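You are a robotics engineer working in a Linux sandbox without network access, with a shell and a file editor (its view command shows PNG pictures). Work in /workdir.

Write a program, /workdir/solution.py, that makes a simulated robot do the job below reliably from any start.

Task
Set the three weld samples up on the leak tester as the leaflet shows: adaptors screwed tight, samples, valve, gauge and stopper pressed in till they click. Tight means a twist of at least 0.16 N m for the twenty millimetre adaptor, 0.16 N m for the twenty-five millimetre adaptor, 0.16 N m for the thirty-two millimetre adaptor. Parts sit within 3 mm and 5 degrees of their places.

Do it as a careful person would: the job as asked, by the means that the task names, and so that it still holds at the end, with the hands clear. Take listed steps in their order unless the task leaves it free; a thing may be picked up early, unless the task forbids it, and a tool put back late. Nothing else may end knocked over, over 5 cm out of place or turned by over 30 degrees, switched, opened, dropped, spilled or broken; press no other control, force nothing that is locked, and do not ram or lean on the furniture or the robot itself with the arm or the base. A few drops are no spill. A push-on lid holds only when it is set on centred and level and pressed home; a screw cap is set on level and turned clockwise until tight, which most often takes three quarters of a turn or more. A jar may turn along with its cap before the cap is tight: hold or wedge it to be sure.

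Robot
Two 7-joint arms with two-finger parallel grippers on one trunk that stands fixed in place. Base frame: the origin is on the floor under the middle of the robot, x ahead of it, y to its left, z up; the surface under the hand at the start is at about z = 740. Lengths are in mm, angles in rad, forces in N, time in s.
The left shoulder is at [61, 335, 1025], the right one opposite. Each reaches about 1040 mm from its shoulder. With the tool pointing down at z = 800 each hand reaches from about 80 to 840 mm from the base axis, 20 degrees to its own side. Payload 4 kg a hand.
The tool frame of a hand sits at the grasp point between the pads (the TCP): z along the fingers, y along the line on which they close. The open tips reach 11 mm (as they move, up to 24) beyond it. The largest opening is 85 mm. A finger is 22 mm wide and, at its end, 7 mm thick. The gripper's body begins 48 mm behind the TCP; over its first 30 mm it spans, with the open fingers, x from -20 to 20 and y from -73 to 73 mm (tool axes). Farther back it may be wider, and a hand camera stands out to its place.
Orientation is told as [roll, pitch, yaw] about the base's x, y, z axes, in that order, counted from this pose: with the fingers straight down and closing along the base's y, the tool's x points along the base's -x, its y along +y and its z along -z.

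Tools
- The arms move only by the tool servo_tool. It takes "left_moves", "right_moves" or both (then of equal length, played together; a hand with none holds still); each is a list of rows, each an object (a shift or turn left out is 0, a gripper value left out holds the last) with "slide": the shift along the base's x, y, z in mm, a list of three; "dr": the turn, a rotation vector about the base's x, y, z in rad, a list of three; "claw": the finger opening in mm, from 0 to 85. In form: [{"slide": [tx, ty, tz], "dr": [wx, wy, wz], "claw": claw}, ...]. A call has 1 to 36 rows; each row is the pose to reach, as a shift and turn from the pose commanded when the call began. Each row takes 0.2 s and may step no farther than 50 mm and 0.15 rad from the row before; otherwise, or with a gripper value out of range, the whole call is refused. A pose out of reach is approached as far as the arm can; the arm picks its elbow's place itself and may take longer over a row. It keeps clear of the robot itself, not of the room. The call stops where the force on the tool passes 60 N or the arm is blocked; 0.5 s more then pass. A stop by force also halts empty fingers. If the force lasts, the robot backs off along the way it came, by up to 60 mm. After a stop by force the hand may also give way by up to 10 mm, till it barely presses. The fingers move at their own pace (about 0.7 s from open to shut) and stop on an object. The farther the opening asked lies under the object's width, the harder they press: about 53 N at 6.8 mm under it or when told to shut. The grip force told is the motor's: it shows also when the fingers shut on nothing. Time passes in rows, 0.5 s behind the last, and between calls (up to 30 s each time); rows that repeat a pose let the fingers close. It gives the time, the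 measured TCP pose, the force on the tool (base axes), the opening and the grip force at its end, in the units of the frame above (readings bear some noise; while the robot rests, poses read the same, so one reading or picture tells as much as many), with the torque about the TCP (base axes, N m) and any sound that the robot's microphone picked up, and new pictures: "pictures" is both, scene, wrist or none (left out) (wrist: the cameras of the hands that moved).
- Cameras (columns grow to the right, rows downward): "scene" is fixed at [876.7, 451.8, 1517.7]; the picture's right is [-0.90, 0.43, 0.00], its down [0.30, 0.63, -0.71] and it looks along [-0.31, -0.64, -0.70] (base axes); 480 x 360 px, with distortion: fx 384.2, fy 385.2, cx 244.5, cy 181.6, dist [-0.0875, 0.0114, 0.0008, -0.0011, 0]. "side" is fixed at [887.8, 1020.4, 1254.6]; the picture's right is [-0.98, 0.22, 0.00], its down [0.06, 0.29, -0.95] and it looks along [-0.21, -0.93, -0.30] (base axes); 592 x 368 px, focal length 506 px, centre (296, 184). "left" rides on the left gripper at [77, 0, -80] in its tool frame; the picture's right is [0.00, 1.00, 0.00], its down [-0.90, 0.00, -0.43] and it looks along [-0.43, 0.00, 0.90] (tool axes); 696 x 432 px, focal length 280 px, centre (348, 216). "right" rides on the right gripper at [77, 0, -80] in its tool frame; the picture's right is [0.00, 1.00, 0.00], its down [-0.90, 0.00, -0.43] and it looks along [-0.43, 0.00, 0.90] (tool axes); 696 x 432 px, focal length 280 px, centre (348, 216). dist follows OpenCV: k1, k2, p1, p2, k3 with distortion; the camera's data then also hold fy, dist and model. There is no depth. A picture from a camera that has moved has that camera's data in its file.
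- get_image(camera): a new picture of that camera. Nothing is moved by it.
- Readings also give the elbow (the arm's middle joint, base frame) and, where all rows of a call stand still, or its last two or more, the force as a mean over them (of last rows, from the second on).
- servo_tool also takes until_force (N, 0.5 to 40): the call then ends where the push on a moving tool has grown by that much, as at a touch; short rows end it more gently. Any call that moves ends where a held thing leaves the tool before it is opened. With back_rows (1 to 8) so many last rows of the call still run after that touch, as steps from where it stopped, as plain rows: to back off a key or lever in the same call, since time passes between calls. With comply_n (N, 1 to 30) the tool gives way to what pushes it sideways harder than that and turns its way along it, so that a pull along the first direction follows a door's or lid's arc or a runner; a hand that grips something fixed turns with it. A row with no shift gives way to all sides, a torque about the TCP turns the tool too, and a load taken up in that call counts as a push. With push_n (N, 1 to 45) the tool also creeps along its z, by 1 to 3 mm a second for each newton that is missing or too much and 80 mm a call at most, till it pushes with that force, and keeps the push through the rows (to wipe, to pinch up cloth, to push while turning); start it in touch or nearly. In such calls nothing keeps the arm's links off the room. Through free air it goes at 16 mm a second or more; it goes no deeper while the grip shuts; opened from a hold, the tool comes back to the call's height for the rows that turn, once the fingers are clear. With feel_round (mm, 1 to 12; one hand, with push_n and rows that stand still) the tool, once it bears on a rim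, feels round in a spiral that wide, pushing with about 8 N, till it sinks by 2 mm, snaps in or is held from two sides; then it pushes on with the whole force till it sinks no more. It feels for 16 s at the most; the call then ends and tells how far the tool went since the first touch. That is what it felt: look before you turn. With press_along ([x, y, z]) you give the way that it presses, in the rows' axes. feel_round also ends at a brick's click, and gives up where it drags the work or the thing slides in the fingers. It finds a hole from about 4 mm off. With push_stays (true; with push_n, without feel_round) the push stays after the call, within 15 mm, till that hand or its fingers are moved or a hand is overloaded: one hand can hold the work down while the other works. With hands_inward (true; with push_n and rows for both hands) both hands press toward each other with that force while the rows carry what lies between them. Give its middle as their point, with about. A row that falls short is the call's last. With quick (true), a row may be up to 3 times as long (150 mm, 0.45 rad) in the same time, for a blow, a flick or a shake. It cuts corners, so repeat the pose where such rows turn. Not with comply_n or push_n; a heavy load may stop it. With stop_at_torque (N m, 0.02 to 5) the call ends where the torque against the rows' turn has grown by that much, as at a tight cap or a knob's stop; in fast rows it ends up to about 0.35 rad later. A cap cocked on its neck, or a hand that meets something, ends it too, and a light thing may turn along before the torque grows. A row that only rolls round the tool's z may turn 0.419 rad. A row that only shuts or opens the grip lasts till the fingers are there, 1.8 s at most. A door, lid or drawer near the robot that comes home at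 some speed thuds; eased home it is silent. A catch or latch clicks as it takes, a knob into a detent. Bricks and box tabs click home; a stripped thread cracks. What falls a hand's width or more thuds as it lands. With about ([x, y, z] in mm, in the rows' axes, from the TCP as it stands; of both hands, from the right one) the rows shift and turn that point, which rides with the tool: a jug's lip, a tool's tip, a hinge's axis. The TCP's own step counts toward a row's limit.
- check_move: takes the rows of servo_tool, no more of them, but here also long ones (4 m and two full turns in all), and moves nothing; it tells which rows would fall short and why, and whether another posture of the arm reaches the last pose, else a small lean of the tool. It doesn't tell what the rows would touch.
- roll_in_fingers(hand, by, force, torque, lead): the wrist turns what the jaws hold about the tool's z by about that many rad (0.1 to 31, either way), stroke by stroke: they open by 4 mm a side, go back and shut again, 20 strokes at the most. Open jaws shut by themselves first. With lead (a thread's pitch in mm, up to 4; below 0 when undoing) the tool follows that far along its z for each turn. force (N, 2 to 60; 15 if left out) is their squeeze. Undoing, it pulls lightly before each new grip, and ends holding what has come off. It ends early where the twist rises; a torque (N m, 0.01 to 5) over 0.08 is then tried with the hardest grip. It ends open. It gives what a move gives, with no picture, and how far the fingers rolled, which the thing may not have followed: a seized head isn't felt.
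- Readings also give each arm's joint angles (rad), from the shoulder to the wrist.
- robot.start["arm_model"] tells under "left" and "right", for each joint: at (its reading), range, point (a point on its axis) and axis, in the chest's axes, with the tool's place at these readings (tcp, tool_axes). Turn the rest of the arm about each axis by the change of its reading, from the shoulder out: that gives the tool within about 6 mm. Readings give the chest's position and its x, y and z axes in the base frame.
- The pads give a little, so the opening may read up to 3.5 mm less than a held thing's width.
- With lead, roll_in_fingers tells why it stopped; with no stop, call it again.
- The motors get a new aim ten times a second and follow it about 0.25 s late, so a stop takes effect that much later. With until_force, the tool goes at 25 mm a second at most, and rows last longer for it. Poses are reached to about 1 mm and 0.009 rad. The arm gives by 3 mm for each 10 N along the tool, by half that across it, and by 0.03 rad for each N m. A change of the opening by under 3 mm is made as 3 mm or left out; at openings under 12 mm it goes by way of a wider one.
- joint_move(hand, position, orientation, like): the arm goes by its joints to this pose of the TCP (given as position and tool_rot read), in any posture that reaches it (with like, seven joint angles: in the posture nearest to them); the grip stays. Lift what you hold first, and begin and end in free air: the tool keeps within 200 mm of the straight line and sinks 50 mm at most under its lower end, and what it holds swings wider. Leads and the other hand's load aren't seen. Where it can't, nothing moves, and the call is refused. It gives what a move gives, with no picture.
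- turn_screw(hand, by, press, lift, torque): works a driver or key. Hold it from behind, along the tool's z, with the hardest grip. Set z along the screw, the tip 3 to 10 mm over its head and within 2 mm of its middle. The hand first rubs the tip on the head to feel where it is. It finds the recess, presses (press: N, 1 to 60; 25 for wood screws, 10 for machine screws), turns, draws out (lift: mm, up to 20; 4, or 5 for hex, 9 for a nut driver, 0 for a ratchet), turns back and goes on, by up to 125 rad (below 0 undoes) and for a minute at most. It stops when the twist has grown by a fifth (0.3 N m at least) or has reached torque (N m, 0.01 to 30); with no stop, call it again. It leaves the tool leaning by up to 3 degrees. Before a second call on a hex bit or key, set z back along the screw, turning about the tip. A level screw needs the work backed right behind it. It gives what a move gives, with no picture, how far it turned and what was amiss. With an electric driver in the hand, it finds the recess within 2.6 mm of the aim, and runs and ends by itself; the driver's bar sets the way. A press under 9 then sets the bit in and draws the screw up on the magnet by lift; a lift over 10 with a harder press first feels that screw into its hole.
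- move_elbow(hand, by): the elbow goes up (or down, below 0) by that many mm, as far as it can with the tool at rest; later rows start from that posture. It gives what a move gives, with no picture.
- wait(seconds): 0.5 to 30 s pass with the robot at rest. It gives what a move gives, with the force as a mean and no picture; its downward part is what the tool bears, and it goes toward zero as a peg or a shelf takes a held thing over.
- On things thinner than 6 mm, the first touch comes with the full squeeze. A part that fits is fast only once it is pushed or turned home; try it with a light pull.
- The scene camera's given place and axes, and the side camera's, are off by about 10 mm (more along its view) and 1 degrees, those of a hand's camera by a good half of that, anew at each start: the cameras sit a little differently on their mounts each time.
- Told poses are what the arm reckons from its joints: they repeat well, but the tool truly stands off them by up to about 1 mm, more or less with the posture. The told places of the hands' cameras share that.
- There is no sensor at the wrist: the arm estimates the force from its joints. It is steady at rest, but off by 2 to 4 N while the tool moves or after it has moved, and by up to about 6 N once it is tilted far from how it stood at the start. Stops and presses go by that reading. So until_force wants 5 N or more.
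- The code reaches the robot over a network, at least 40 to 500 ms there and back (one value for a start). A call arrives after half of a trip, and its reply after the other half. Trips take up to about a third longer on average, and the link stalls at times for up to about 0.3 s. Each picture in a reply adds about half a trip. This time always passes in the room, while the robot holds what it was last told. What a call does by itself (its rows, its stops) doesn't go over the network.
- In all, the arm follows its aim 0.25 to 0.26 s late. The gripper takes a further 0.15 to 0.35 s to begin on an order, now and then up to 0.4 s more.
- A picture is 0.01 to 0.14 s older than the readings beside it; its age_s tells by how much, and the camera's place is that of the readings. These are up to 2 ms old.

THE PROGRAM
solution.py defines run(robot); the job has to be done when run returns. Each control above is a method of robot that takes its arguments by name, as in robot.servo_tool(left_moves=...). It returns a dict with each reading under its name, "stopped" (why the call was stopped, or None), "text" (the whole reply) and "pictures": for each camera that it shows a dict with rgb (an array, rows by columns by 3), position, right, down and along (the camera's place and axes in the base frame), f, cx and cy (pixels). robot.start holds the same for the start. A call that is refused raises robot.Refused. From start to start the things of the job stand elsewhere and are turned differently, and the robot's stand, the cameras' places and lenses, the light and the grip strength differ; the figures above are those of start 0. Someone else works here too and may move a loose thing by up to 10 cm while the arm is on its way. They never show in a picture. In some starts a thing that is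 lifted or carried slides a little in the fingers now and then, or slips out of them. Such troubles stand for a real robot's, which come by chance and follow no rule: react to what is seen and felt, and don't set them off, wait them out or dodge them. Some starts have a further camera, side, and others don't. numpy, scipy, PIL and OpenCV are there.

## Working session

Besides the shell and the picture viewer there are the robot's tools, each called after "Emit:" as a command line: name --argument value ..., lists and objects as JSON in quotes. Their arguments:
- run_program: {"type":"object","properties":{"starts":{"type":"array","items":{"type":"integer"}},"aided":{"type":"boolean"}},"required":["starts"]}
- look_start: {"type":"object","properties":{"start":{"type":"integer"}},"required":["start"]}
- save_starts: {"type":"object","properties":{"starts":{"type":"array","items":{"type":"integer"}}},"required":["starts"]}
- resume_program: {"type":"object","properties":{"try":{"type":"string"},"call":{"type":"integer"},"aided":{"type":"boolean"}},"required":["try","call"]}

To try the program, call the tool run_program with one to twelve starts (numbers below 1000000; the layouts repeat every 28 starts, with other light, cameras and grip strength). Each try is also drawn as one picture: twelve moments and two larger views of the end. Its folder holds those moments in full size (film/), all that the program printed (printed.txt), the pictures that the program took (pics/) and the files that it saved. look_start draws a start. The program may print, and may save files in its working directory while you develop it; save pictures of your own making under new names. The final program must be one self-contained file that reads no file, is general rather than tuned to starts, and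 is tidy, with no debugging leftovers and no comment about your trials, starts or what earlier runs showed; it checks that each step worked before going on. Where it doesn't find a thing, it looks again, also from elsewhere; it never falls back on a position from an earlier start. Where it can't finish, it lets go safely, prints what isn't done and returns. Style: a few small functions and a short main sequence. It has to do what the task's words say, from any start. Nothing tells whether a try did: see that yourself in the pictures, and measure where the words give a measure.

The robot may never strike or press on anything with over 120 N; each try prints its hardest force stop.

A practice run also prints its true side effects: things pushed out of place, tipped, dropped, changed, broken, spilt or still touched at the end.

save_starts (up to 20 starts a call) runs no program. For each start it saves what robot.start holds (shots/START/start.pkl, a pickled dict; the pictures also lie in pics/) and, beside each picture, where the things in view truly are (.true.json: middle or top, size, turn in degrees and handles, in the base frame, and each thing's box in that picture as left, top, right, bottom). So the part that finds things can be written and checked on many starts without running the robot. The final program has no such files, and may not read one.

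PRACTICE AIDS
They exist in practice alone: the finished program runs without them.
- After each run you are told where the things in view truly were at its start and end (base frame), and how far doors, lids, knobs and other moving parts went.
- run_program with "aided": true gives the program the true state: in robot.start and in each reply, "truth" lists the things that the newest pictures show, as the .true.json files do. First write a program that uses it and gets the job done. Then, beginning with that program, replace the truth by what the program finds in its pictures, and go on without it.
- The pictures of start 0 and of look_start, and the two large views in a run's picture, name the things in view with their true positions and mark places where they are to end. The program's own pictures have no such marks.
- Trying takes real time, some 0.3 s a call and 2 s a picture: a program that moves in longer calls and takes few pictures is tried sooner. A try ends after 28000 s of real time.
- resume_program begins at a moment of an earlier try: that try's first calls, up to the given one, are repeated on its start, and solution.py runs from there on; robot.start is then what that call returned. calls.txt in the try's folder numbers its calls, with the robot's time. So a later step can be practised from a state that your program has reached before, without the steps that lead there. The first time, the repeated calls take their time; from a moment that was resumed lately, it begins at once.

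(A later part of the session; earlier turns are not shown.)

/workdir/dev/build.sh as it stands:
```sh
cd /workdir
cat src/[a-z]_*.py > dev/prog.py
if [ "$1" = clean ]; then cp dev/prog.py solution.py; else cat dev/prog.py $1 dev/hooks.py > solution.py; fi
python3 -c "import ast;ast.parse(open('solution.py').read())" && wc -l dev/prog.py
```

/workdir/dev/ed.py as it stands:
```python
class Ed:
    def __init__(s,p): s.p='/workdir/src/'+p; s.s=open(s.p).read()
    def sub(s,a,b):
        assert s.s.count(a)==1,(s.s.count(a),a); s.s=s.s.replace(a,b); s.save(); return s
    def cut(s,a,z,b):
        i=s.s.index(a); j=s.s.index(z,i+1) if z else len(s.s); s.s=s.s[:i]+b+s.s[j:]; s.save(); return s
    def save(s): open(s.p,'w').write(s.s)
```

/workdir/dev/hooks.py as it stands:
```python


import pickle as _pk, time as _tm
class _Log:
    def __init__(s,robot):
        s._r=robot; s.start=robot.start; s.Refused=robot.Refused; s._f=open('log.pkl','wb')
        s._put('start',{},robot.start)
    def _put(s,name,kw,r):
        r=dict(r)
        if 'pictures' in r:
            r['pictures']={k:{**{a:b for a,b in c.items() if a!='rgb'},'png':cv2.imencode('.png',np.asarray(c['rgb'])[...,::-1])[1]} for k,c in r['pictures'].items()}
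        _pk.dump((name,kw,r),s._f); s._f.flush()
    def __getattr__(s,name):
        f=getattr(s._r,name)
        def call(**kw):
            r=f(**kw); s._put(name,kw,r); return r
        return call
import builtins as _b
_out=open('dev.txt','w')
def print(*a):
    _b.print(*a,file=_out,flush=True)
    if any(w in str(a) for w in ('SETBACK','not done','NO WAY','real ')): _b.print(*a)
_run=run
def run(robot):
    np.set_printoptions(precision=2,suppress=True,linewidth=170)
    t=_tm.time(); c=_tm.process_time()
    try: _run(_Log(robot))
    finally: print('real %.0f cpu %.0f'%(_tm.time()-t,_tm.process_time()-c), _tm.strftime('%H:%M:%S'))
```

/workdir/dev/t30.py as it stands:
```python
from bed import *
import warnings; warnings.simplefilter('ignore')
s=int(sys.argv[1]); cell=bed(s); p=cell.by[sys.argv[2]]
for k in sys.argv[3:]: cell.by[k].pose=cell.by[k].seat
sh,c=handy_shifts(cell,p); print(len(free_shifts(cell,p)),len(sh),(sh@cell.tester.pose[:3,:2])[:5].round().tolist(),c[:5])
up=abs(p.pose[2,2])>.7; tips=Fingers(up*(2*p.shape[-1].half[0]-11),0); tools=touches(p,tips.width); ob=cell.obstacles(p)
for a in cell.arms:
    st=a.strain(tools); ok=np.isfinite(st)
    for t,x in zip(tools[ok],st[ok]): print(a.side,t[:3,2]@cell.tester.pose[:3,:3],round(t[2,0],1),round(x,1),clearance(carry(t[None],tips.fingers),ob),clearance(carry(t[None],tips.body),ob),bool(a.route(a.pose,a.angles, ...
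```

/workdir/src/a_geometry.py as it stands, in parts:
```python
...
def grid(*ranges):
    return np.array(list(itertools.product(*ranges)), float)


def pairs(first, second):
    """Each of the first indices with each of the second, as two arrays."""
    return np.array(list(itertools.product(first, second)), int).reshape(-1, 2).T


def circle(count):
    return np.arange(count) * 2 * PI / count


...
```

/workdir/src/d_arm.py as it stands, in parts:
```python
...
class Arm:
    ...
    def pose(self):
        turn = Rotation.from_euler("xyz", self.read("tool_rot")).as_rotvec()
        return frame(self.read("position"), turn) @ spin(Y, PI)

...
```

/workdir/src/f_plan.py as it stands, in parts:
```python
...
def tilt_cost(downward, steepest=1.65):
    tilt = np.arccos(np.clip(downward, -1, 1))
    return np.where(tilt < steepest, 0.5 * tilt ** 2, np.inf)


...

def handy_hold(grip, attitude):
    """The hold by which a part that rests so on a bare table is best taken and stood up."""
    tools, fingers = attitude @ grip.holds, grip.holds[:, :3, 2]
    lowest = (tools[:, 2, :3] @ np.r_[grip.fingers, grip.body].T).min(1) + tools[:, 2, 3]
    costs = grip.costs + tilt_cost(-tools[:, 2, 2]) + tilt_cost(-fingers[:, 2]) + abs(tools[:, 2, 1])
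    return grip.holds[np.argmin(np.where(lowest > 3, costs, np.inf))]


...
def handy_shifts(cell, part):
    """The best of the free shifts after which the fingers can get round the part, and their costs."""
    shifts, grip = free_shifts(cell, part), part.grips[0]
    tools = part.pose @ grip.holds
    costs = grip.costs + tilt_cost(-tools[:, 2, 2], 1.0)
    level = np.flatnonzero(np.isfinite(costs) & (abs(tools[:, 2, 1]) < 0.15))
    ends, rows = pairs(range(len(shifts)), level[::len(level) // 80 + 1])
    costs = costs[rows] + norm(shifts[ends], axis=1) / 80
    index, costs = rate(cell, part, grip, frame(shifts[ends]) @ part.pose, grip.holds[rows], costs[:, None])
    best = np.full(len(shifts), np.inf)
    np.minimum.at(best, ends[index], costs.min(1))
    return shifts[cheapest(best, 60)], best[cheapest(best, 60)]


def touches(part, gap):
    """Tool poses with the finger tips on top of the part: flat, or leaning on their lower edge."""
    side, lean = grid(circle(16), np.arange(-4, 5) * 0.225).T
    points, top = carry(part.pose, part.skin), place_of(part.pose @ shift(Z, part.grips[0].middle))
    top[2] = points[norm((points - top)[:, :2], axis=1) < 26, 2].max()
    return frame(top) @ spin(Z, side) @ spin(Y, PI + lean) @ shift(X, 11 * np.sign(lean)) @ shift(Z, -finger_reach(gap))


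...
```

```bash
cd /workdir/dev; python3 - <<'E'
from ed import Ed
e=Ed('f_plan.py')
e.sub('''    costs = grip.costs + tilt_cost(-tools[:, 2, 2], 1.0)
    level = np.flatnonzero(np.isfinite(costs) & (abs(tools[:, 2, 1]) < 0.15))
    ends, rows = pairs(range(len(shifts)), level[::len(level) // 80 + 1])
''','''    costs = grip.costs + tilt_cost(-tools[:, 2, 2], 1.1)
    usable = np.flatnonzero(np.isfinite(costs) & (lowest(tools, grip) > cell.tester.pose[2, 3] + 2))
    ends, rows = pairs(range(len(shifts)), usable[::len(usable) // 400 + 1])
''')
e.sub('''    lowest = (tools[:, 2, :3] @ np.r_[grip.fingers, grip.body].T).min(1) + tools[:, 2, 3]
''','')
e.sub('np.where(lowest > 3,','np.where(lowest(tools, grip) > 3,')
e.sub('''def handy_hold(''','''def lowest(tools, grip):
    """The height of the gripper's lowest point at each of the tool poses."""
    return (tools[:, 2, :3] @ np.r_[grip.fingers, grip.body].T).min(1) + tools[:, 2, 3]


def handy_hold(''')
e.sub('grid(circle(16), np.arange(-4, 5) * 0.225).T','grid(circle(24), np.arange(-6, 7) * 0.2).T')
E
sh build.sh; python3 t30.py 0 a32; python3 t30.py 26 s32 a32 a25 a20 | head -1; python3 t18.py 0,26,5
```

```text
1398 dev/prog.py
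176 39 [[-51.0, 21.0], [-43.0, 42.0], [-39.0, 39.0], [-56.0, 23.0], [-46.0, 19.0]] [2.23 2.25 2.27 2.28 2.31]
left [ 0.8   0.47 -0.36] 0.9 1.4 [25.86] [2.49] False
left [ 0.8   0.47 -0.36] -0.9 1.4 [25.86] [-10.88] False
right [ 0.65  0.66 -0.36] -0.9 0.7 [22.11] [-10.88] False
right [ 0.59  0.6  -0.54] -0.8 0.7 [25.39] [-8.7] True
right [ 0.5   0.51 -0.7 ] -0.7 0.4 [29.71] [-3.12] True
right [ 0.35  0.62 -0.7 ] -0.7 0.6 [31.] [-10.91] True
right [ 0.24  0.9  -0.36] -0.9 0.5 [24.74] [-12.94] True
right [ 0.21  0.81 -0.54] -0.8 0.5 [29.2] [-12.52] True
right [ 0.18  0.69 -0.7 ] -0.7 0.5 [32.] [-12.24] True
right [-0.01  0.93 -0.36] -0.9 0.2 [30.49] [-12.93] False
right [-0.01  0.84 -0.54] -0.8 0.5 [32.] [-12.98] True
right [ 0.73  0.43 -0.54] 0.8 0.3 [28.2] [5.07] True
right [ 0.8   0.47 -0.36] 0.9 0.0 [25.86] [2.49] True
right [ 0.5   0.51 -0.7 ] 0.7 0.4 [29.71] [-3.12] True
right [ 0.59  0.6  -0.54] 0.8 0.7 [25.39] [-8.7] False
right [ 0.65  0.66 -0.36] 0.9 0.7 [22.11] [-10.14] False
right [ 0.35  0.62 -0.7 ] 0.7 0.6 [31.] [-10.91] True
right [ 0.18  0.69 -0.7 ] 0.7 0.5 [32.] [-11.95] True
right [ 0.21  0.81 -0.54] 0.8 0.5 [29.2] [-12.42] True
right [ 0.24  0.9  -0.36] 0.9 0.5 [24.74] [-12.94] False
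right [-0.01  0.84 -0.54] 0.8 0.5 [32.] [-12.98] True
right [-0.01  0.93 -0.36] 0.9 0.2 [30.49] [-12.85] False
right [ 0.8   0.47 -0.36] -0.9 0.0 [25.86] [-10.88] True
right [ 0.73  0.43 -0.54] -0.8 0.3 [28.2] [-5.93] True
82 13 [[-60.0, -0.0], [-55.0, -0.0], [-50.0, -0.0], [-45.0, -0.0], [-40.0, -0.0]] [1.34 1.35 1.36 1.36 1.37]
 0 a25R0:0.2(0,0) a20R0:0.3(0,0) STUCK:a32 CLR-gauR0:2.3(9,9) ; | s25L0:1.0(11,75) | s32R0:0.7(45,40) s20R0:3.1(18,75) gauR0:1.8(36,60) | valL1:2.0(29,60) | stoR1:1.1(16,16) 4s
26 a25L0:0.1(0,0) a32L0:0.1(0,0) a20L0:0.2(0,0) DRAG-s32L:1.9(34,34)[-42 -15] CLR-s32L0:2.8(18,18) CLR-valL0:1.3(1,1) ; s25L0:1.0(11,75) s32L0:0.7(45,40) s20L0:1.5(5,90) | gauR0:2.1(21,75) | valL1:1.7(29,60) stoL1:0.9(0,0) 7s
 5 a25L0:0.1(0,0) a32L0:0.1(0,0) a20L0:0.2(0,0) DRAG-s32L:3.8(57,57)[-30  21] DRAG-s32L:3.3(46,46)[-33  14] DRAG-gauL:1.7(0,0)[-25  25] CLR-gauL0:3.1(24,24) CLR-valL0:2.4(14,14) ; s25L0:1.4(4,90) s32L0:2.2(38,50) s20L0:1.4(5,90) | gauR0:1.9(36,60) | valL1:1.7(29,60) stoL1:1.1(16,16) 7s
```

```bash
cd /workdir; ls; wc -l src/*.py; cat dev/build.sh
```

```text
dev
pics
runs
shots
solution.py
src
start0
  179 src/a_geometry.py
  157 src/b_models.py
  252 src/c_vision.py
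  183 src/d_arm.py
  153 src/e_cell.py
  180 src/f_plan.py
  294 src/g_job.py
 1398 total
cd /workdir
cat src/[a-z]_*.py > dev/prog.py
if [ "$1" = clean ]; then cp dev/prog.py solution.py; else cat dev/prog.py $1 dev/hooks.py > solution.py; fi
python3 -c "import ast;ast.parse(open('solution.py').read())" && wc -l dev/prog.py
```

```bash
cd /workdir; cat src/a_geometry.py src/b_models.py
```

```text
"""Set three weld samples up on the leak tester: adaptors, then samples, then valve, gauge, stopper.

Every thing is a set of boxes and cylinders. These models are fitted to the pictures of the hand
cameras, and the same models tell which grips and arm moves are free. Units: mm, rad, N.
"""
import itertools
from collections import namedtuple
from contextlib import suppress

import cv2
import numpy as np
from numpy.linalg import inv, norm
from scipy.spatial.transform import Rotation

X, Y, Z = np.eye(3)
PI = np.pi
TABLE_HEIGHT = 740.0
GREEN, BLUE, RED, GREY, BLACK, BRASS, WOOD = range(7)  # the most telling colours first


# ---------------------------------------------------------------- geometry

def frame(at=(0, 0, 0), turn=(0, 0, 0)):
    """A pose from a position and a rotation vector; arrays of them give arrays of poses."""
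    at, turn = np.broadcast_arrays(np.asarray(at, float), np.asarray(turn, float))
    pose = np.zeros(at.shape[:-1] + (4, 4))
    matrices = Rotation.from_rotvec(turn.reshape(-1, 3).copy()).as_matrix()
    pose[..., :3, :3] = matrices.reshape(at.shape + (3,))
    pose[..., :3, 3] = at
    pose[..., 3, 3] = 1
    return pose


def shift(axis, by):
    return frame(at=np.multiply.outer(by, axis))


def spin(axis, by):
    return frame(turn=np.multiply.outer(by, axis))


def place_of(pose):
    return pose[..., :3, 3]


def turn_of(pose):
    vectors = Rotation.from_matrix(pose[..., :3, :3].reshape(-1, 3, 3)).as_rotvec()
    return vectors.reshape(pose.shape[:-2] + (3,))


def carry(pose, points):
    return points @ np.swapaxes(pose[..., :3, :3], -1, -2) + pose[..., None, :3, 3]


def unit(vectors):
    return vectors / np.maximum(norm(vectors, axis=-1, keepdims=True), 1e-9)


def swing(start, end):
    """The rotation vector that takes one direction to another by the shortest way."""
    axis = np.cross(start, end)
    return unit(axis) * np.arctan2(norm(axis, axis=-1), np.sum(start * end, -1))[..., None]


def grid(*ranges):
    return np.array(list(itertools.product(*ranges)), float)


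def pairs(first, second):
    """Each of the first indices with each of the second, as two arrays."""
    return np.array(list(itertools.product(first, second)), int).reshape(-1, 2).T


def circle(count):
    return np.arange(count) * 2 * PI / count


def cheapest(costs, count):
    """The indices of the lowest costs that are finite, in their order."""
    return np.argsort(costs)[:min(count, np.isfinite(costs).sum())]


Solid = namedtuple("Solid", "pose half round colour hole", defaults=[0])


def box(x, y, z, colour=BLACK):
    low, high = np.sort([x, y, z]).T
    return Solid(frame((low + high) / 2), (high - low) / 2, False, colour)


def tube(radius, z, colour=BLACK, hole=0, at=(0, 0)):
    half = np.array([radius, radius, (z[1] - z[0]) / 2])
    return Solid(frame([*at, np.mean(z)]), half, True, colour, hole)


def rod(start, end, radius, colour=BLACK):
    along = np.subtract(end, start)
    pose = frame(start, swing(Z, along + 1e-6 * X))
    return moved(pose, [tube(radius, (0, norm(along)), colour)])[0]


def moved(pose, solids):
    return [solid._replace(pose=pose @ solid.pose) for solid in solids]


def skin(solids, step):
    """Points on the surface of the solids, at most a step apart."""
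    points = []
    for solid in solids:
        ticks = [np.linspace(-h, h, int(np.ceil(2 * h / step)) + 1) for h in solid.half]
        if solid.round:
            angle, z = grid(circle(int(2 * PI * solid.half[0] / step) + 4), ticks[2]).T
            local = np.c_[solid.half[0] * np.cos(angle), solid.half[0] * np.sin(angle), z]
        else:
            local = grid(*ticks)
            local = local[(abs(local) > solid.half - 1e-6).any(1)]
        points.append(carry(solid.pose, local))
    return np.concatenate(points)


def clearance(points, solids, most=40.0):
    """The least distance from each cloud of points to the solids, below zero where it is inside."""
    flat = points.reshape(-1, 3).astype(np.float32).T.copy()
    low, high = flat.min(1, initial=np.inf) - most, flat.max(1, initial=-np.inf) + most
    least = np.full(flat.shape[1], most, np.float32)
    for solid in solids:
        axes, middle = solid.pose[:3, :3].astype(np.float32), place_of(solid.pose)
        extent = abs(axes) @ solid.half
        if (middle - extent > high).any() or (middle + extent < low).any():
            continue
        x, y, z = abs(axes.T @ flat - (middle @ axes).astype(np.float32)[:, None])
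        a, b, c = solid.half.tolist()
        side = np.sqrt(x * x + y * y) - a if solid.round else np.maximum(x - a, y - b)
        if solid.hole:
            side = np.maximum(side, solid.hole - a - side)
        np.minimum(least, np.maximum(side, z - c), out=least)
    return least.reshape(points.shape[:-1]).min(-1)


def cast(eye, points, solids):
    """What each ray from the eye through a point meets first: (share of the way, index or -1)."""
    nearest, which = np.full(len(points), np.inf), np.full(len(points), -1)
    for index, solid in enumerate(solids):
        start = (eye - place_of(solid.pose)) @ solid.pose[:3, :3]
        way = ((points - eye) @ solid.pose[:3, :3] + 1e-9).T
        ends = np.array([-solid.half - start, solid.half - start])[..., None] / way
        enter, leave = ends.min(0).max(0), ends.max(0).min(0)
        if solid.round:
            square = way[0] ** 2 + way[1] ** 2
            middle = -(start[:2] @ way[:2]) / square
            outer, inner = (np.sqrt(np.maximum(middle ** 2 + (radius ** 2 - start[:2] @ start[:2]) / square, 0))
                            for radius in (solid.half[0], solid.hole))
            enter, leave = np.maximum(enter, middle - outer), np.minimum(leave, middle + outer)
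            enter = np.where(abs(enter - middle) < inner, middle + inner, enter)
        hit = (enter < leave) & (enter > 0) & (enter < nearest)
        nearest[hit], which[hit] = enter[hit], index
    return nearest, which


def edges(solid, eye, step):
    """Points on a solid's edges and outline as seen from the eye, and the edges' directions."""
    def line(middle, axis):
        count = int(2 * solid.half @ axis / step + 0.5)
        along = (np.arange(count) - (count - 1) / 2) * step
        return middle + np.outer(along, axis), np.tile(axis, (count, 1))

    if solid.round:
        radius, _, half = solid.half
        x, y, _ = (eye - place_of(solid.pose)) @ solid.pose[:3, :3]
        rim = spin(Z, circle(int(2 * PI * radius / step) + 6))[:, :3, :3]
        pieces = [(rim @ [out, 0, end], rim @ Y) for end in (-half, half) for out in (radius, solid.hole) if out]
        grazing = np.arctan2(y, x) + np.array([-1, 1]) * np.arccos(min(radius / (np.hypot(x, y) + 1e-9), 1))
        pieces += [line(radius * side, Z) for side in spin(Z, grazing)[:, :3, 0]]
    else:
        pieces = [line(np.roll([0, a, b], k) * solid.half, np.eye(3)[k]) for k in range(3) for a in (-1, 1) for b in (-1, 1)]
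    points, directions = map(np.concatenate, zip(*pieces))
    return carry(solid.pose, points), directions @ solid.pose[:3, :3].T


# ---------------------------------------------------------------- the hand and its grips

PLAY = 4.0  # between each open finger and the part
LEANS = np.radians([0, 180] + [side * lean for side in (-1, 1)
                               for lean in (8, 16, 30, 40, 50, 60, 75, 90, 105, 120, 135, 150)])


def finger_reach(gap):
    """How far the finger tips stand beyond the tool's point at this opening."""
    return np.sqrt(57.15 ** 2 - (gap / 2 - 5.3) ** 2) - 32.6


def hand_solids(gap, play=0.0):
    """The gripper in its tool frame, with room to open by the play; the fingers' ends come first."""
    tip, inner, outer = finger_reach(gap), gap / 2, gap / 2 + play
    finger = [box((-11, 11), (inner, outer + 6.5), (tip - 37.5, tip)),
              box((-8, 8), (inner + 6.5, outer + 12.5), (tip - 45, tip - 6.5)),
              box((-14, 14), (inner + 2, outer + 31), (tip - 58, tip - 44)),
              box((-19, 19), (0, outer + 31), (-88, tip - 54))]
    return [solid for link in finger for solid in [link] + moved(spin(Z, PI), [link])] + [
        box((-20, 20), (-42, 42), (-100, -48)), box((-55, 40), (-30, 30), (-125, -85)),
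        tube(38, (-170, -100)), tube(46, (-340, -170)), box((62, 98), (-16, 16), (-140, -82)),
        box((35, 72), (-46, 46), (-168, -138))]


class Fingers:
    """Points on the gripper when it is shut to this width, with room to open by the play."""

    def __init__(self, width, play):
        self.width, self.opening, hand = width, width + 2 * play, hand_solids(width, play)
        self.fingers, self.body = skin(hand[:4], 7.5), skin(hand[4:], 22)
        self.hand = np.r_[self.fingers[::3], self.body]
        self.open_pads = skin(hand_solids(self.opening)[:2], 7.5)


class Grip(Fingers):
    """The ways to hold a part across one stretch of its axis, as tool poses in the part's frame."""

    def __init__(self, shape, low, high, width, cost=0.0, spins=circle(24)):
        super().__init__(width, PLAY)
        self.middle, tip = (low + high) / 2, finger_reach(width)
        height, lean, depth = grid(np.arange(low + 3, high, 6), LEANS, [1, 5, 9, 14]).T
        holds = shift(Z, height) @ spin(Y, PI + lean) @ shift(Z, depth - tip)
        across, _, along = carry(inv(holds), np.outer(np.arange(low, high) + 0.5, Z)).T
        contact = np.sum((abs(across) < 11) & (along < tip - 2) & (along > tip - 36), 0)
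        holds, spun = spin(Z, np.array(spins))[:, None] @ holds, spin(Z, spins[0]) @ holds
        free = (clearance(carry(spun, self.fingers), shape) > -0.3) & (clearance(carry(spun, self.body), shape) > 4)
        costs = cost + np.maximum(1 - contact / 22, 0) + (14 - depth) / 40
        usable = free & (contact >= 7)
        self.holds, self.costs = holds[:, usable].reshape(-1, 4, 4), np.tile(costs[usable], len(spins))


# ---------------------------------------------------------------- the things of the job

ENTERED = 8.0  # a part that is less than this over its seat has passed the rim of its base's mouth


class Thing:
    """Solids with a pose in the base frame; the pose is None as long as it isn't known."""

    def __init__(self, name, shape, pose=None):
        self.name, self.shape, self.pose, self.done = name, shape, pose, True

    @property
    def solids(self):
        return [] if self.pose is None else moved(self.pose, self.shape)


class Part(Thing):
    """A loose part. Its z axis runs from the end that is put in to the end that stays on top.

    It goes into its base's mouth (a point in the base's frame) by the given depth."""

    def __init__(self, name, shape, lying, grips, base, mouth, depth):
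        super().__init__(name, shape)
        self.base, self.mouth, self.depth, self.done, self.shifts = base, mouth, depth, False, 0
        self.grips = [Grip(shape, *grip) for grip in grips]
        self.skin = skin(shape, 4)
        self.length = self.skin[:, 2].max()
        self.rests = np.array([self.grounded(spin(Y, lean)) for lean in np.radians([0, 180, lying])])

    def grounded(self, attitude):
        """The attitude, shifted so that the part stands or lies on z = 0 with its middle over 0."""
        pose = attitude @ shift(Z, -self.length / 2)
        return shift(Z, -carry(pose, self.skin)[:, 2].min()) @ pose

    @property
    def middle(self):
        return place_of(self.pose @ shift(Z, self.length / 2))

    @property
    def seat(self):
        """Its upright pose when it is home in its base."""
        return frame(place_of(self.base.pose @ frame(self.mouth)) - self.depth * Z)

    @property
    def in_mouth(self):
        x, y, z = carry(inv(self.seat) @ self.pose, np.outer([0, self.length], Z)).T
        return np.hypot(x[0], y[0]) < 4 and z[0] < ENTERED and z[1] > 0.9 * self.length


class Adaptor(Part):
    def __init__(self, tester, bore, width):
        shape = [tube(width / 2, (0, 14), BRASS), tube(width / 2, (14, 28), BRASS, bore / 2 + 0.6),
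                 tube(width / 2 - 1, (28, 32), BLUE, bore / 2 + 0.6)]
        mouth = (0, NIPPLES[bore][0], 43)
        super().__init__(f"{bore} mm adaptor", shape, -90, [(0, 28, width)], tester, mouth, 9)


class Sample(Part):
    def __init__(self, adaptor, bore, length, socket):
        neck = length - socket
        shape = [tube(bore / 2, (0, neck), GREEN), tube(bore / 2 + 4.5, (neck, length), GREEN)]
        grips = [(neck, length, bore + 9), (0, neck, bore, 0.3)]
        super().__init__(f"{bore} mm sample", shape, np.degrees(4.5 / neck) - 90, grips, adaptor, 32 * Z, 18)


class Valve(Part):
    def __init__(self, sample):
        shape = [tube(9.8, (0, 12), BRASS), tube(14.5, (12, 26), BRASS), tube(8, (26, 44), BRASS),
                 tube(3, (44, 50), BRASS), tube(15, (50, 58), RED)]
        super().__init__("valve", shape, -89, [(12, 26, 29), (50, 58, 30)], sample, sample.length * Z, 11)


class Gauge(Part):
    """Its dial looks along its x axis; its bright rim mirrors the table."""

    def __init__(self, sample):
        case = moved(frame([0, 0, 56], PI / 2 * Y), [tube(25, (-9, 9), WOOD), tube(24, (-10, 10), GREY)])
        shape = [tube(12.3, (0, 12), BRASS), tube(17, (12, 26), BRASS), tube(6, (26, 31), BRASS)] + case
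        grips = [(50, 62, 50, 0, [0, PI]), (42, 70, 20, 0.3, [PI / 2, -PI / 2]), (12, 26, 34, 0.5, [0, PI])]
        super().__init__("gauge", shape, -96, grips, sample, sample.length * Z, 11)


class Stopper(Part):
    def __init__(self, sample):
        shape = [tube(15.8, (0, 12)), tube(20.5, (12, 26)), tube(15, (26, 40))]
        super().__init__("stopper", shape, -90, [(12, 26, 41), (26, 40, 30, 0.2)], sample, sample.length * Z, 11)


# In the tester's frame x points to the wall, y along the tester, and z = 0 is the table's top.
NIPPLES = {20: (90, 6.6), 25: (0, 8.35), 32: (-90, 10.5)}  # bore: place along the tester, radius
TESTER = [box((-28, 28), (-125, 125), (0, 32), GREY)] + [
    tube(radius, (32, 43), BRASS, at=(0, along)) for along, radius in NIPPLES.values()]
TABLE = [box((-225, 325), (-385, 385), (-30, 0), WOOD)]
FITTINGS = [box((-22, 22), (-150, 150), (0, 7)), box((28, 78), (-7, 7), (0, 23), BLUE),
            box((-125, 75), (217, 273), (0, 17), WOOD), box((-125, 75), (-273, -217), (0, 17), WOOD)]
ROOM = [box((-2000, 2000), (-2000, 2000), (-500, 0)), box((325, 900), (-2000, 2000), (0, 2000)),
        box((-2000, 2000), (-2000, -1120), (0, 2000))]
UNSEEN = [box((90, 330), (-280, 280), (0, 275)), box((-235, 315), (-380, 380), (0, 100)),
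          box((240, 900), (-2000, -500), (0, 2000)), box((240, 900), (500, 2000), (0, 2000))]
EASEL = frame([-96.5, 0, 4], PI / 6 * Y)
LEAFLET = moved(EASEL, [box((0, 2), (-210, 210), (0, 299), GREY)])
LEAFLET_ROOM = moved(EASEL, [box((-1, 25), (-211, 211), (-10, 302))])
ROBOT = [box((-130, 130), (-450, 450), (690, 760)), tube(70, (0, 1700))]
```

```bash
cd /workdir; cat src/c_vision.py
```

```text
# ---------------------------------------------------------------- seeing

CAMERA = frame([77, 0, -79.3]) @ spin(Y, -0.4455) @ spin(Z, PI / 2)  # in the tool frame


class View:
    """One picture; that of a hand's camera also knows the arm and how the hand stood."""

    def __init__(self, picture, arm=None):
        self.rgb, self.arm = np.asarray(picture["rgb"]), arm
        axes = np.transpose([picture["right"], picture["down"], picture["along"]])
        self.told = frame(picture["position"], Rotation.from_matrix(axes).as_rotvec())
        self.focal, self.middle = picture["f"], np.array([picture["cx"], picture["cy"]]) - 0.5
        self.bend = picture.get("dist", [0, 0])[:2]
        self.hand = moved(arm.pose, hand_solids(arm.gap)[:8]) if arm else []

    @property
    def pose(self):
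        return self.told @ self.arm.mount.pose if self.arm else self.told

    def project(self, points):
        pose = self.pose
        local = (points - place_of(pose)) @ pose[:3, :3]
        flat = local[..., :2] / np.maximum(local[..., 2:], 1)
        if any(self.bend):
            square = np.minimum(np.sum(flat ** 2, -1, keepdims=True), 2)
            flat = flat * (1 + self.bend[0] * square + self.bend[1] * square ** 2)
        return (flat * self.focal + self.middle).astype(np.float32)

    def rays(self, pixels):
        return unit(np.c_[(pixels - self.middle) / self.focal, np.ones(len(pixels))]) @ self.pose[:3, :3].T

    def shows(self, points, solids, colour=None):
        """Which points lie in the picture unhidden; with a colour: and before a thing of another."""
        eye, pixels = place_of(self.pose), self.project(points)
        share, hit = cast(eye, points, solids + self.hand)
        shown = (1 - share) * norm(points - eye, axis=1) < 1
        if colour is not None:
            shown &= np.array([solid.colour for solid in solids + self.hand] + [colour])[hit] != colour
        return shown & (pixels > 3).all(1) & (pixels < np.array(self.rgb.shape[1::-1]) - 4).all(1)

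    def learn_colours(self, table):
        """How well each pixel suits each colour, judged against the colour of the table's top."""
        def over(value, low, high):
            return np.clip((value - low) / (high - low), 0, 1)

        self.light = cv2.GaussianBlur(self.rgb.astype(np.float32), (0, 0), 0.7) / np.float32(table.mean())
        level = np.log((self.light * table.mean() + 8) / (table + 8)).astype(np.float32)
        red, bright, blue = level[..., 0] - level[..., 1], level[..., 1], level[..., 2] - level[..., 1]
        neutral = over(blue - red, 0.12, 0.28) * over(red, -0.6, -0.4) * over(blue, 0.65, 0.45)
        maps = {GREEN: over(red, -0.4, -0.8) * over(blue, 0.1, -0.2), BLUE: over(blue, 0.4, 0.65) * over(red, 0.3, 0),
                RED: over(red, 0.35, 0.7), BRASS: over(blue, -0.1, -0.3) * over(red, -0.5, -0.3),
                BLACK: np.maximum(neutral * over(bright, 0.2, -0.2), over(bright, -1, -1.4)),
                GREY: neutral * over(bright, -0.6, -0.2)}
        maps[WOOD] = over(np.hypot(red, blue), 0.25, 0.12)
        self.colours = [np.uint8(255 * maps[colour]) for colour in sorted(maps)]

    def suits(self, colours, pixels):
        """How well the pixels (last but one axis: one for each colour) suit the colours, 0 to 1."""
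        result = np.zeros(pixels.shape[:-1], np.float32)
        for colour in set(colours):
            result[..., colours == colour] = sample(self.colours[colour], pixels[..., colours == colour, :]) / 255
        return result


def sample(image, pixels):
    flat = np.ascontiguousarray(pixels, np.float32).reshape(-1, pixels.shape[-2], 2)
    values = cv2.remap(image, flat, None, cv2.INTER_LINEAR)
    return values.reshape(pixels.shape[:-1] + image.shape[2:])


def guess_bench(views):
    """Roughly where the tester is: a pale bar of its size with the brown top all round it."""
    def mean(image, size, ahead, left):
        return np.roll(cv2.blur(image, size), (-ahead, -left), (0, 1))

    cells = grid(range(-700, 700, 5), range(-700, 700, 5), [32]).reshape(280, 280, 3)
    found = []
    for heading in np.radians(range(-90, 90, 5)):
        points, score = carry(frame([550, 100, TABLE_HEIGHT], heading * Z), cells), 0
        for view in views:
            pale = np.log(view.rgb[..., 2].astype(np.float32) + 30)
            flat = cv2.remap(pale, view.project(points), None, cv2.INTER_LINEAR, borderMode=cv2.BORDER_REPLICATE)
            steps = [mean(flat, (16, 8), 0, v) - mean(flat, (16, 5), u, v) for u in (-11, 11) for v in (-16, 0, 16)]
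            steps += [mean(flat, (16, 8), 0, 16 * end) - mean(flat, (5, 8), 0, 31 * end) for end in (-1, 1)]
            contrast = np.clip(np.sort(steps, 0)[:3].mean(0), 0, 0.7)
            score = score + cv2.dilate(contrast, np.ones((7, 7))) + 0.2 * contrast
        found.append((score.max(), frame(points.reshape(-1, 3)[score.argmax()] - 32 * Z, heading * Z)))
    return max(found, key=lambda entry: entry[0])[1]


def find_edges(view, thing, others, width):
    """Match the thing's visible edges with edges in the picture, up to width pixels to each side.

    Gives the model's points, the edges' normals, the pixels found and how good each one is."""
    eye, own = place_of(view.pose), thing.solids
    step = max(norm(eye - place_of(thing.pose)) / 80, max(solid.half.max() for solid in own) / 25)
    points, directions = map(np.concatenate, zip(*(edges(solid, eye, step) for solid in own)))
    seen = view.shows(points, own + others)
    points, pixels = points[seen], view.project(points[seen])
    along = unit(view.project(points + directions[seen]) - pixels)
    normals = along @ np.array([[0, 1], [-1, 0]])
    solids = own + others
    hits = cast(eye, eye + view.rays(np.r_[pixels - 1.5 * normals, pixels + 1.5 * normals]), solids + view.hand)[1]
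    hits = hits.reshape(2, -1)
    colours = np.array([solid.colour for solid in solids + view.hand] + [-1])[hits]
    sides = np.where(hits < len(own), colours, -1)
    keep = (sides.max(0) >= 0) & (hits.max(0) < len(solids))
    points, pixels, along, normals, sides = points[keep], pixels[keep], along[keep], normals[keep], sides[:, keep]
    worth = np.where(colours[0] == colours[1], 0.3, 1.0)[keep]
    if not keep.any():
        return points, normals, pixels, worth, worth
    offsets = np.arange(-width - 2, width + 2.1, 0.5)
    lines = pixels + offsets[:, None, None] * normals
    profile = sum(sample(view.light, lines + aside * along) for aside in (-1.2, 0, 1.2)) / 3
    slope = norm(profile[2:] - profile[:-2], axis=2)
    before, here, after = slope[2:-4], slope[3:-3], slope[4:-2]
    merit = here / (here + 0.05 + 0.05 * profile[4:-4].mean(2)) * (here >= np.maximum(before, after))
    for side, other, beside in ((*sides, lines[:-8]), (*sides[::-1], lines[8:])):
        match = view.suits(np.where(side < 0, other, side), beside)
        merit = merit * (0.25 + 0.75 * np.where(side < 0, 1 - match, match))
    best = np.argmax(merit / (1 + (offsets[4:-4, None] / width) ** 2), 0), np.arange(len(points))
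    peak = 0.25 * (after - before)[best] / np.maximum((2 * here - before - after)[best], 1e-6)
    found = pixels + (offsets[4:-4][best[0]] + np.clip(peak, -0.5, 0.5))[:, None] * normals
    return carry(inv(thing.pose), points), normals, found, merit[best], worth


def fit(things, views, others, loose, widths=(8, 5, 3, 2, 2)):
    """Move what is loose till the things' edges lie on those of the views; tell how well they do.

    loose lists (thing or camera mount, frame to move it in, spread of its six freedoms)."""
    def put(change):
        for (item, pivot, spread), home, part in zip(loose, homes, change.reshape(-1, 6)):
            item.pose = pivot @ frame(*(part * spread).reshape(2, 3)) @ inv(pivot) @ home

    def misses(change):
        put(change)
        return np.concatenate([np.sum(normals * (view.project(carry(thing.pose, points)) - found), 1)
                               for view, thing, points, normals, found, _, _ in matches])

    homes, change = [item.pose for item, _, _ in loose], np.zeros(6 * len(loose))
    for width in widths:
        matches = [(view, thing, *find_edges(view, thing, others + [
            solid for other in things if other is not thing for solid in other.solids], width))
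                   for view in views for thing in things]
        merit, worth = (np.concatenate([match[k] for match in matches]) for k in (5, 6))
        miss = misses(change)
        slopes = np.array([(misses(change + nudge) - miss) / 0.02 for nudge in 0.02 * np.eye(len(change))])
        step = np.zeros(len(change))
        for scale in (width / 2, width / 3, width / 4):
            weighted = slopes * merit * worth / (1 + ((miss + step @ slopes) / scale) ** 2) / width
            step = -np.linalg.solve(weighted @ slopes.T + np.eye(len(change)), weighted @ miss + change)
        change = change + step
        miss = misses(change)
    return np.sum(worth * merit / (1 + miss ** 4)) / (worth.sum() + 10)


def guesses(part, rest, views, others, cells):
    """The likeliest poses of a part that rests in this way over one of the cells, by its colours."""
    eye, below = 5000 * Z, grid(range(-48, 49, 6), range(-24, 25, 6), [0])
    share, hit = cast(eye, below, moved(rest, part.shape))
    colours = np.array([solid.colour for solid in part.shape] + [WOOD])[hit]
    points = eye + (below[colours != WOOD] - eye) * share[colours != WOOD, None]
    colours = colours[colours != WOOD]
    weights = 1 / np.bincount(colours)[colours] / len(set(colours))
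    telling = points[colours == colours.min()]
    anchor = telling[norm(telling - telling.mean(0), axis=1).argmin()]
    spots = cells + anchor[2] * Z
    suit = np.array([view.suits(np.array([colours.min()]), view.project(spots[:, None]))[:, 0] for view in views])
    spots, suit = spots[suit.max(0) > 0.5], suit[:, suit.max(0) > 0.5]
    seen = np.array([view.shows(spots, others, colours.min()) for view in views])
    support = (suit * seen).sum(0) / (seen.sum(0) + 0.5)
    best = np.argsort(-support)[:min(500, np.sum(support > 0.3))]
    if not len(best):
        return []
    poses = frame(spots[best, None], np.outer(circle(20), Z)) @ frame(-anchor)
    score = np.zeros(poses.shape[:2])
    for view, shown in zip(views, seen[:, best]):
        if shown.any():
            score[shown] += view.suits(colours, view.project(carry(poses[shown], points))) @ weights
    score, poses = (score / (seen[:, best].sum(0)[:, None] + 0.5)).ravel(), poses.reshape(-1, 4, 4) @ rest
    ends, found = carry(poses, np.outer([0, part.length], Z)), []
    while len(found) < 3 and score.max() > 0.3:
        index = score.argmax()
        found.append(poses[index])
        score[norm(ends - ends[index], axis=2).max(1) < 25] = 0
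    return found


def refine(part, views, others):
    """Fit a loose part to the nearest views that show it; tell how well it fits.

    If it fits about as well resting on the flat top under it, it is taken to do so."""
    marks = carry(part.pose, part.skin[::len(part.skin) // 12])
    views = [view for view in views if view.shows(marks, others).mean() > 0.5]
    views = sorted(views, key=lambda view: norm(place_of(view.pose) - part.middle))[:4]
    if not views:
        return 0
    widths = [width for width in (16, 10) if width * norm(place_of(views[0].pose) - part.middle) < 3000]
    loose = (part, frame(part.middle), [5, 5, 3, 0.05, 0.05, 0.2])
    quality = fit([part], views, others, [loose], widths + [6, 4, 3, 2])
    free, ends = part.pose, np.outer([0, part.length], Z)
    ground = part.middle - Z * min(cast(part.middle, part.middle[None] - Z, others)[0][0], 1000)
    rests = (frame(ground, np.outer(circle(240), Z))[:, None] @ part.rests).reshape(-1, 4, 4)
    errors = norm(carry(rests, ends) - carry(free, ends), axis=2).max(1)
    if errors.min() < 4:
        part.pose = rests[np.argmin(errors - rests[:, :3, 0] @ free[:3, 0])]
        resting = fit([part], views, others, [(part, frame(part.middle), [3, 3, 0, 0, 0, 0.1])], (3, 2, 2))
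        if resting > 0.85 * quality and clearance(carry(part.pose, part.skin), others) > -2:
            return resting
    part.pose = free
    return quality


def find_dial(gauge, views, others):
    """Turn the gauge's model round if the dial's fine marks show on its back, or none on its face."""
    votes = 0
    for view, side in itertools.product(views, (1, -1)):
        points = carry(gauge.pose, grid([10.1 * side], range(-13, 14), range(43, 70)))
        shown, bright = view.shows(points, gauge.solids + others), view.light[..., 1]
        if shown.mean() > 0.5:
            pixels = view.project(points[shown])
            marks = sample(1 - (bright + 0.01) / (cv2.morphologyEx(bright, cv2.MORPH_CLOSE, np.ones((7, 7))) + 0.01), pixels)
            votes += side * cv2.contourArea(cv2.convexHull(pixels)) * min(np.percentile(marks, 90) - 0.09, 0.07)
    if votes < 0:
        gauge.pose = gauge.pose @ spin(Z, PI)


def search(part, views, others, cells):
    """Put the part where it best fits the views, over one of the cells; tell how well it fits."""
    def attempt(start):
        part.pose = start
        quality = refine(part, views, others)
        room = clearance(carry(part.pose, part.skin)[:, None], others)
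        results.append((quality * (room.min() > -6 and np.median(room) > 0) - 0.05 * (part.pose[2, 2] < -0.5), part.pose))
        results.sort(key=lambda result: -result[0])

    results, known = [], [part.pose] * (part.pose is not None) + ([part.seat] if part.base.done else [])
    for start in known + [guess for rest in part.rests for guess in guesses(part, rest, views, others, cells)]:
        attempt(start)
    if not results:
        return 0
    part.pose = results[0][1]
    if abs(part.pose[2, 2]) < 0.5:
        attempt(frame(part.middle, PI * Z) @ frame(-part.middle) @ part.pose)
    search.results = results  # DEV
    quality, part.pose = results[0]
    if isinstance(part, Gauge):
        find_dial(part, views, others)
    return quality
```

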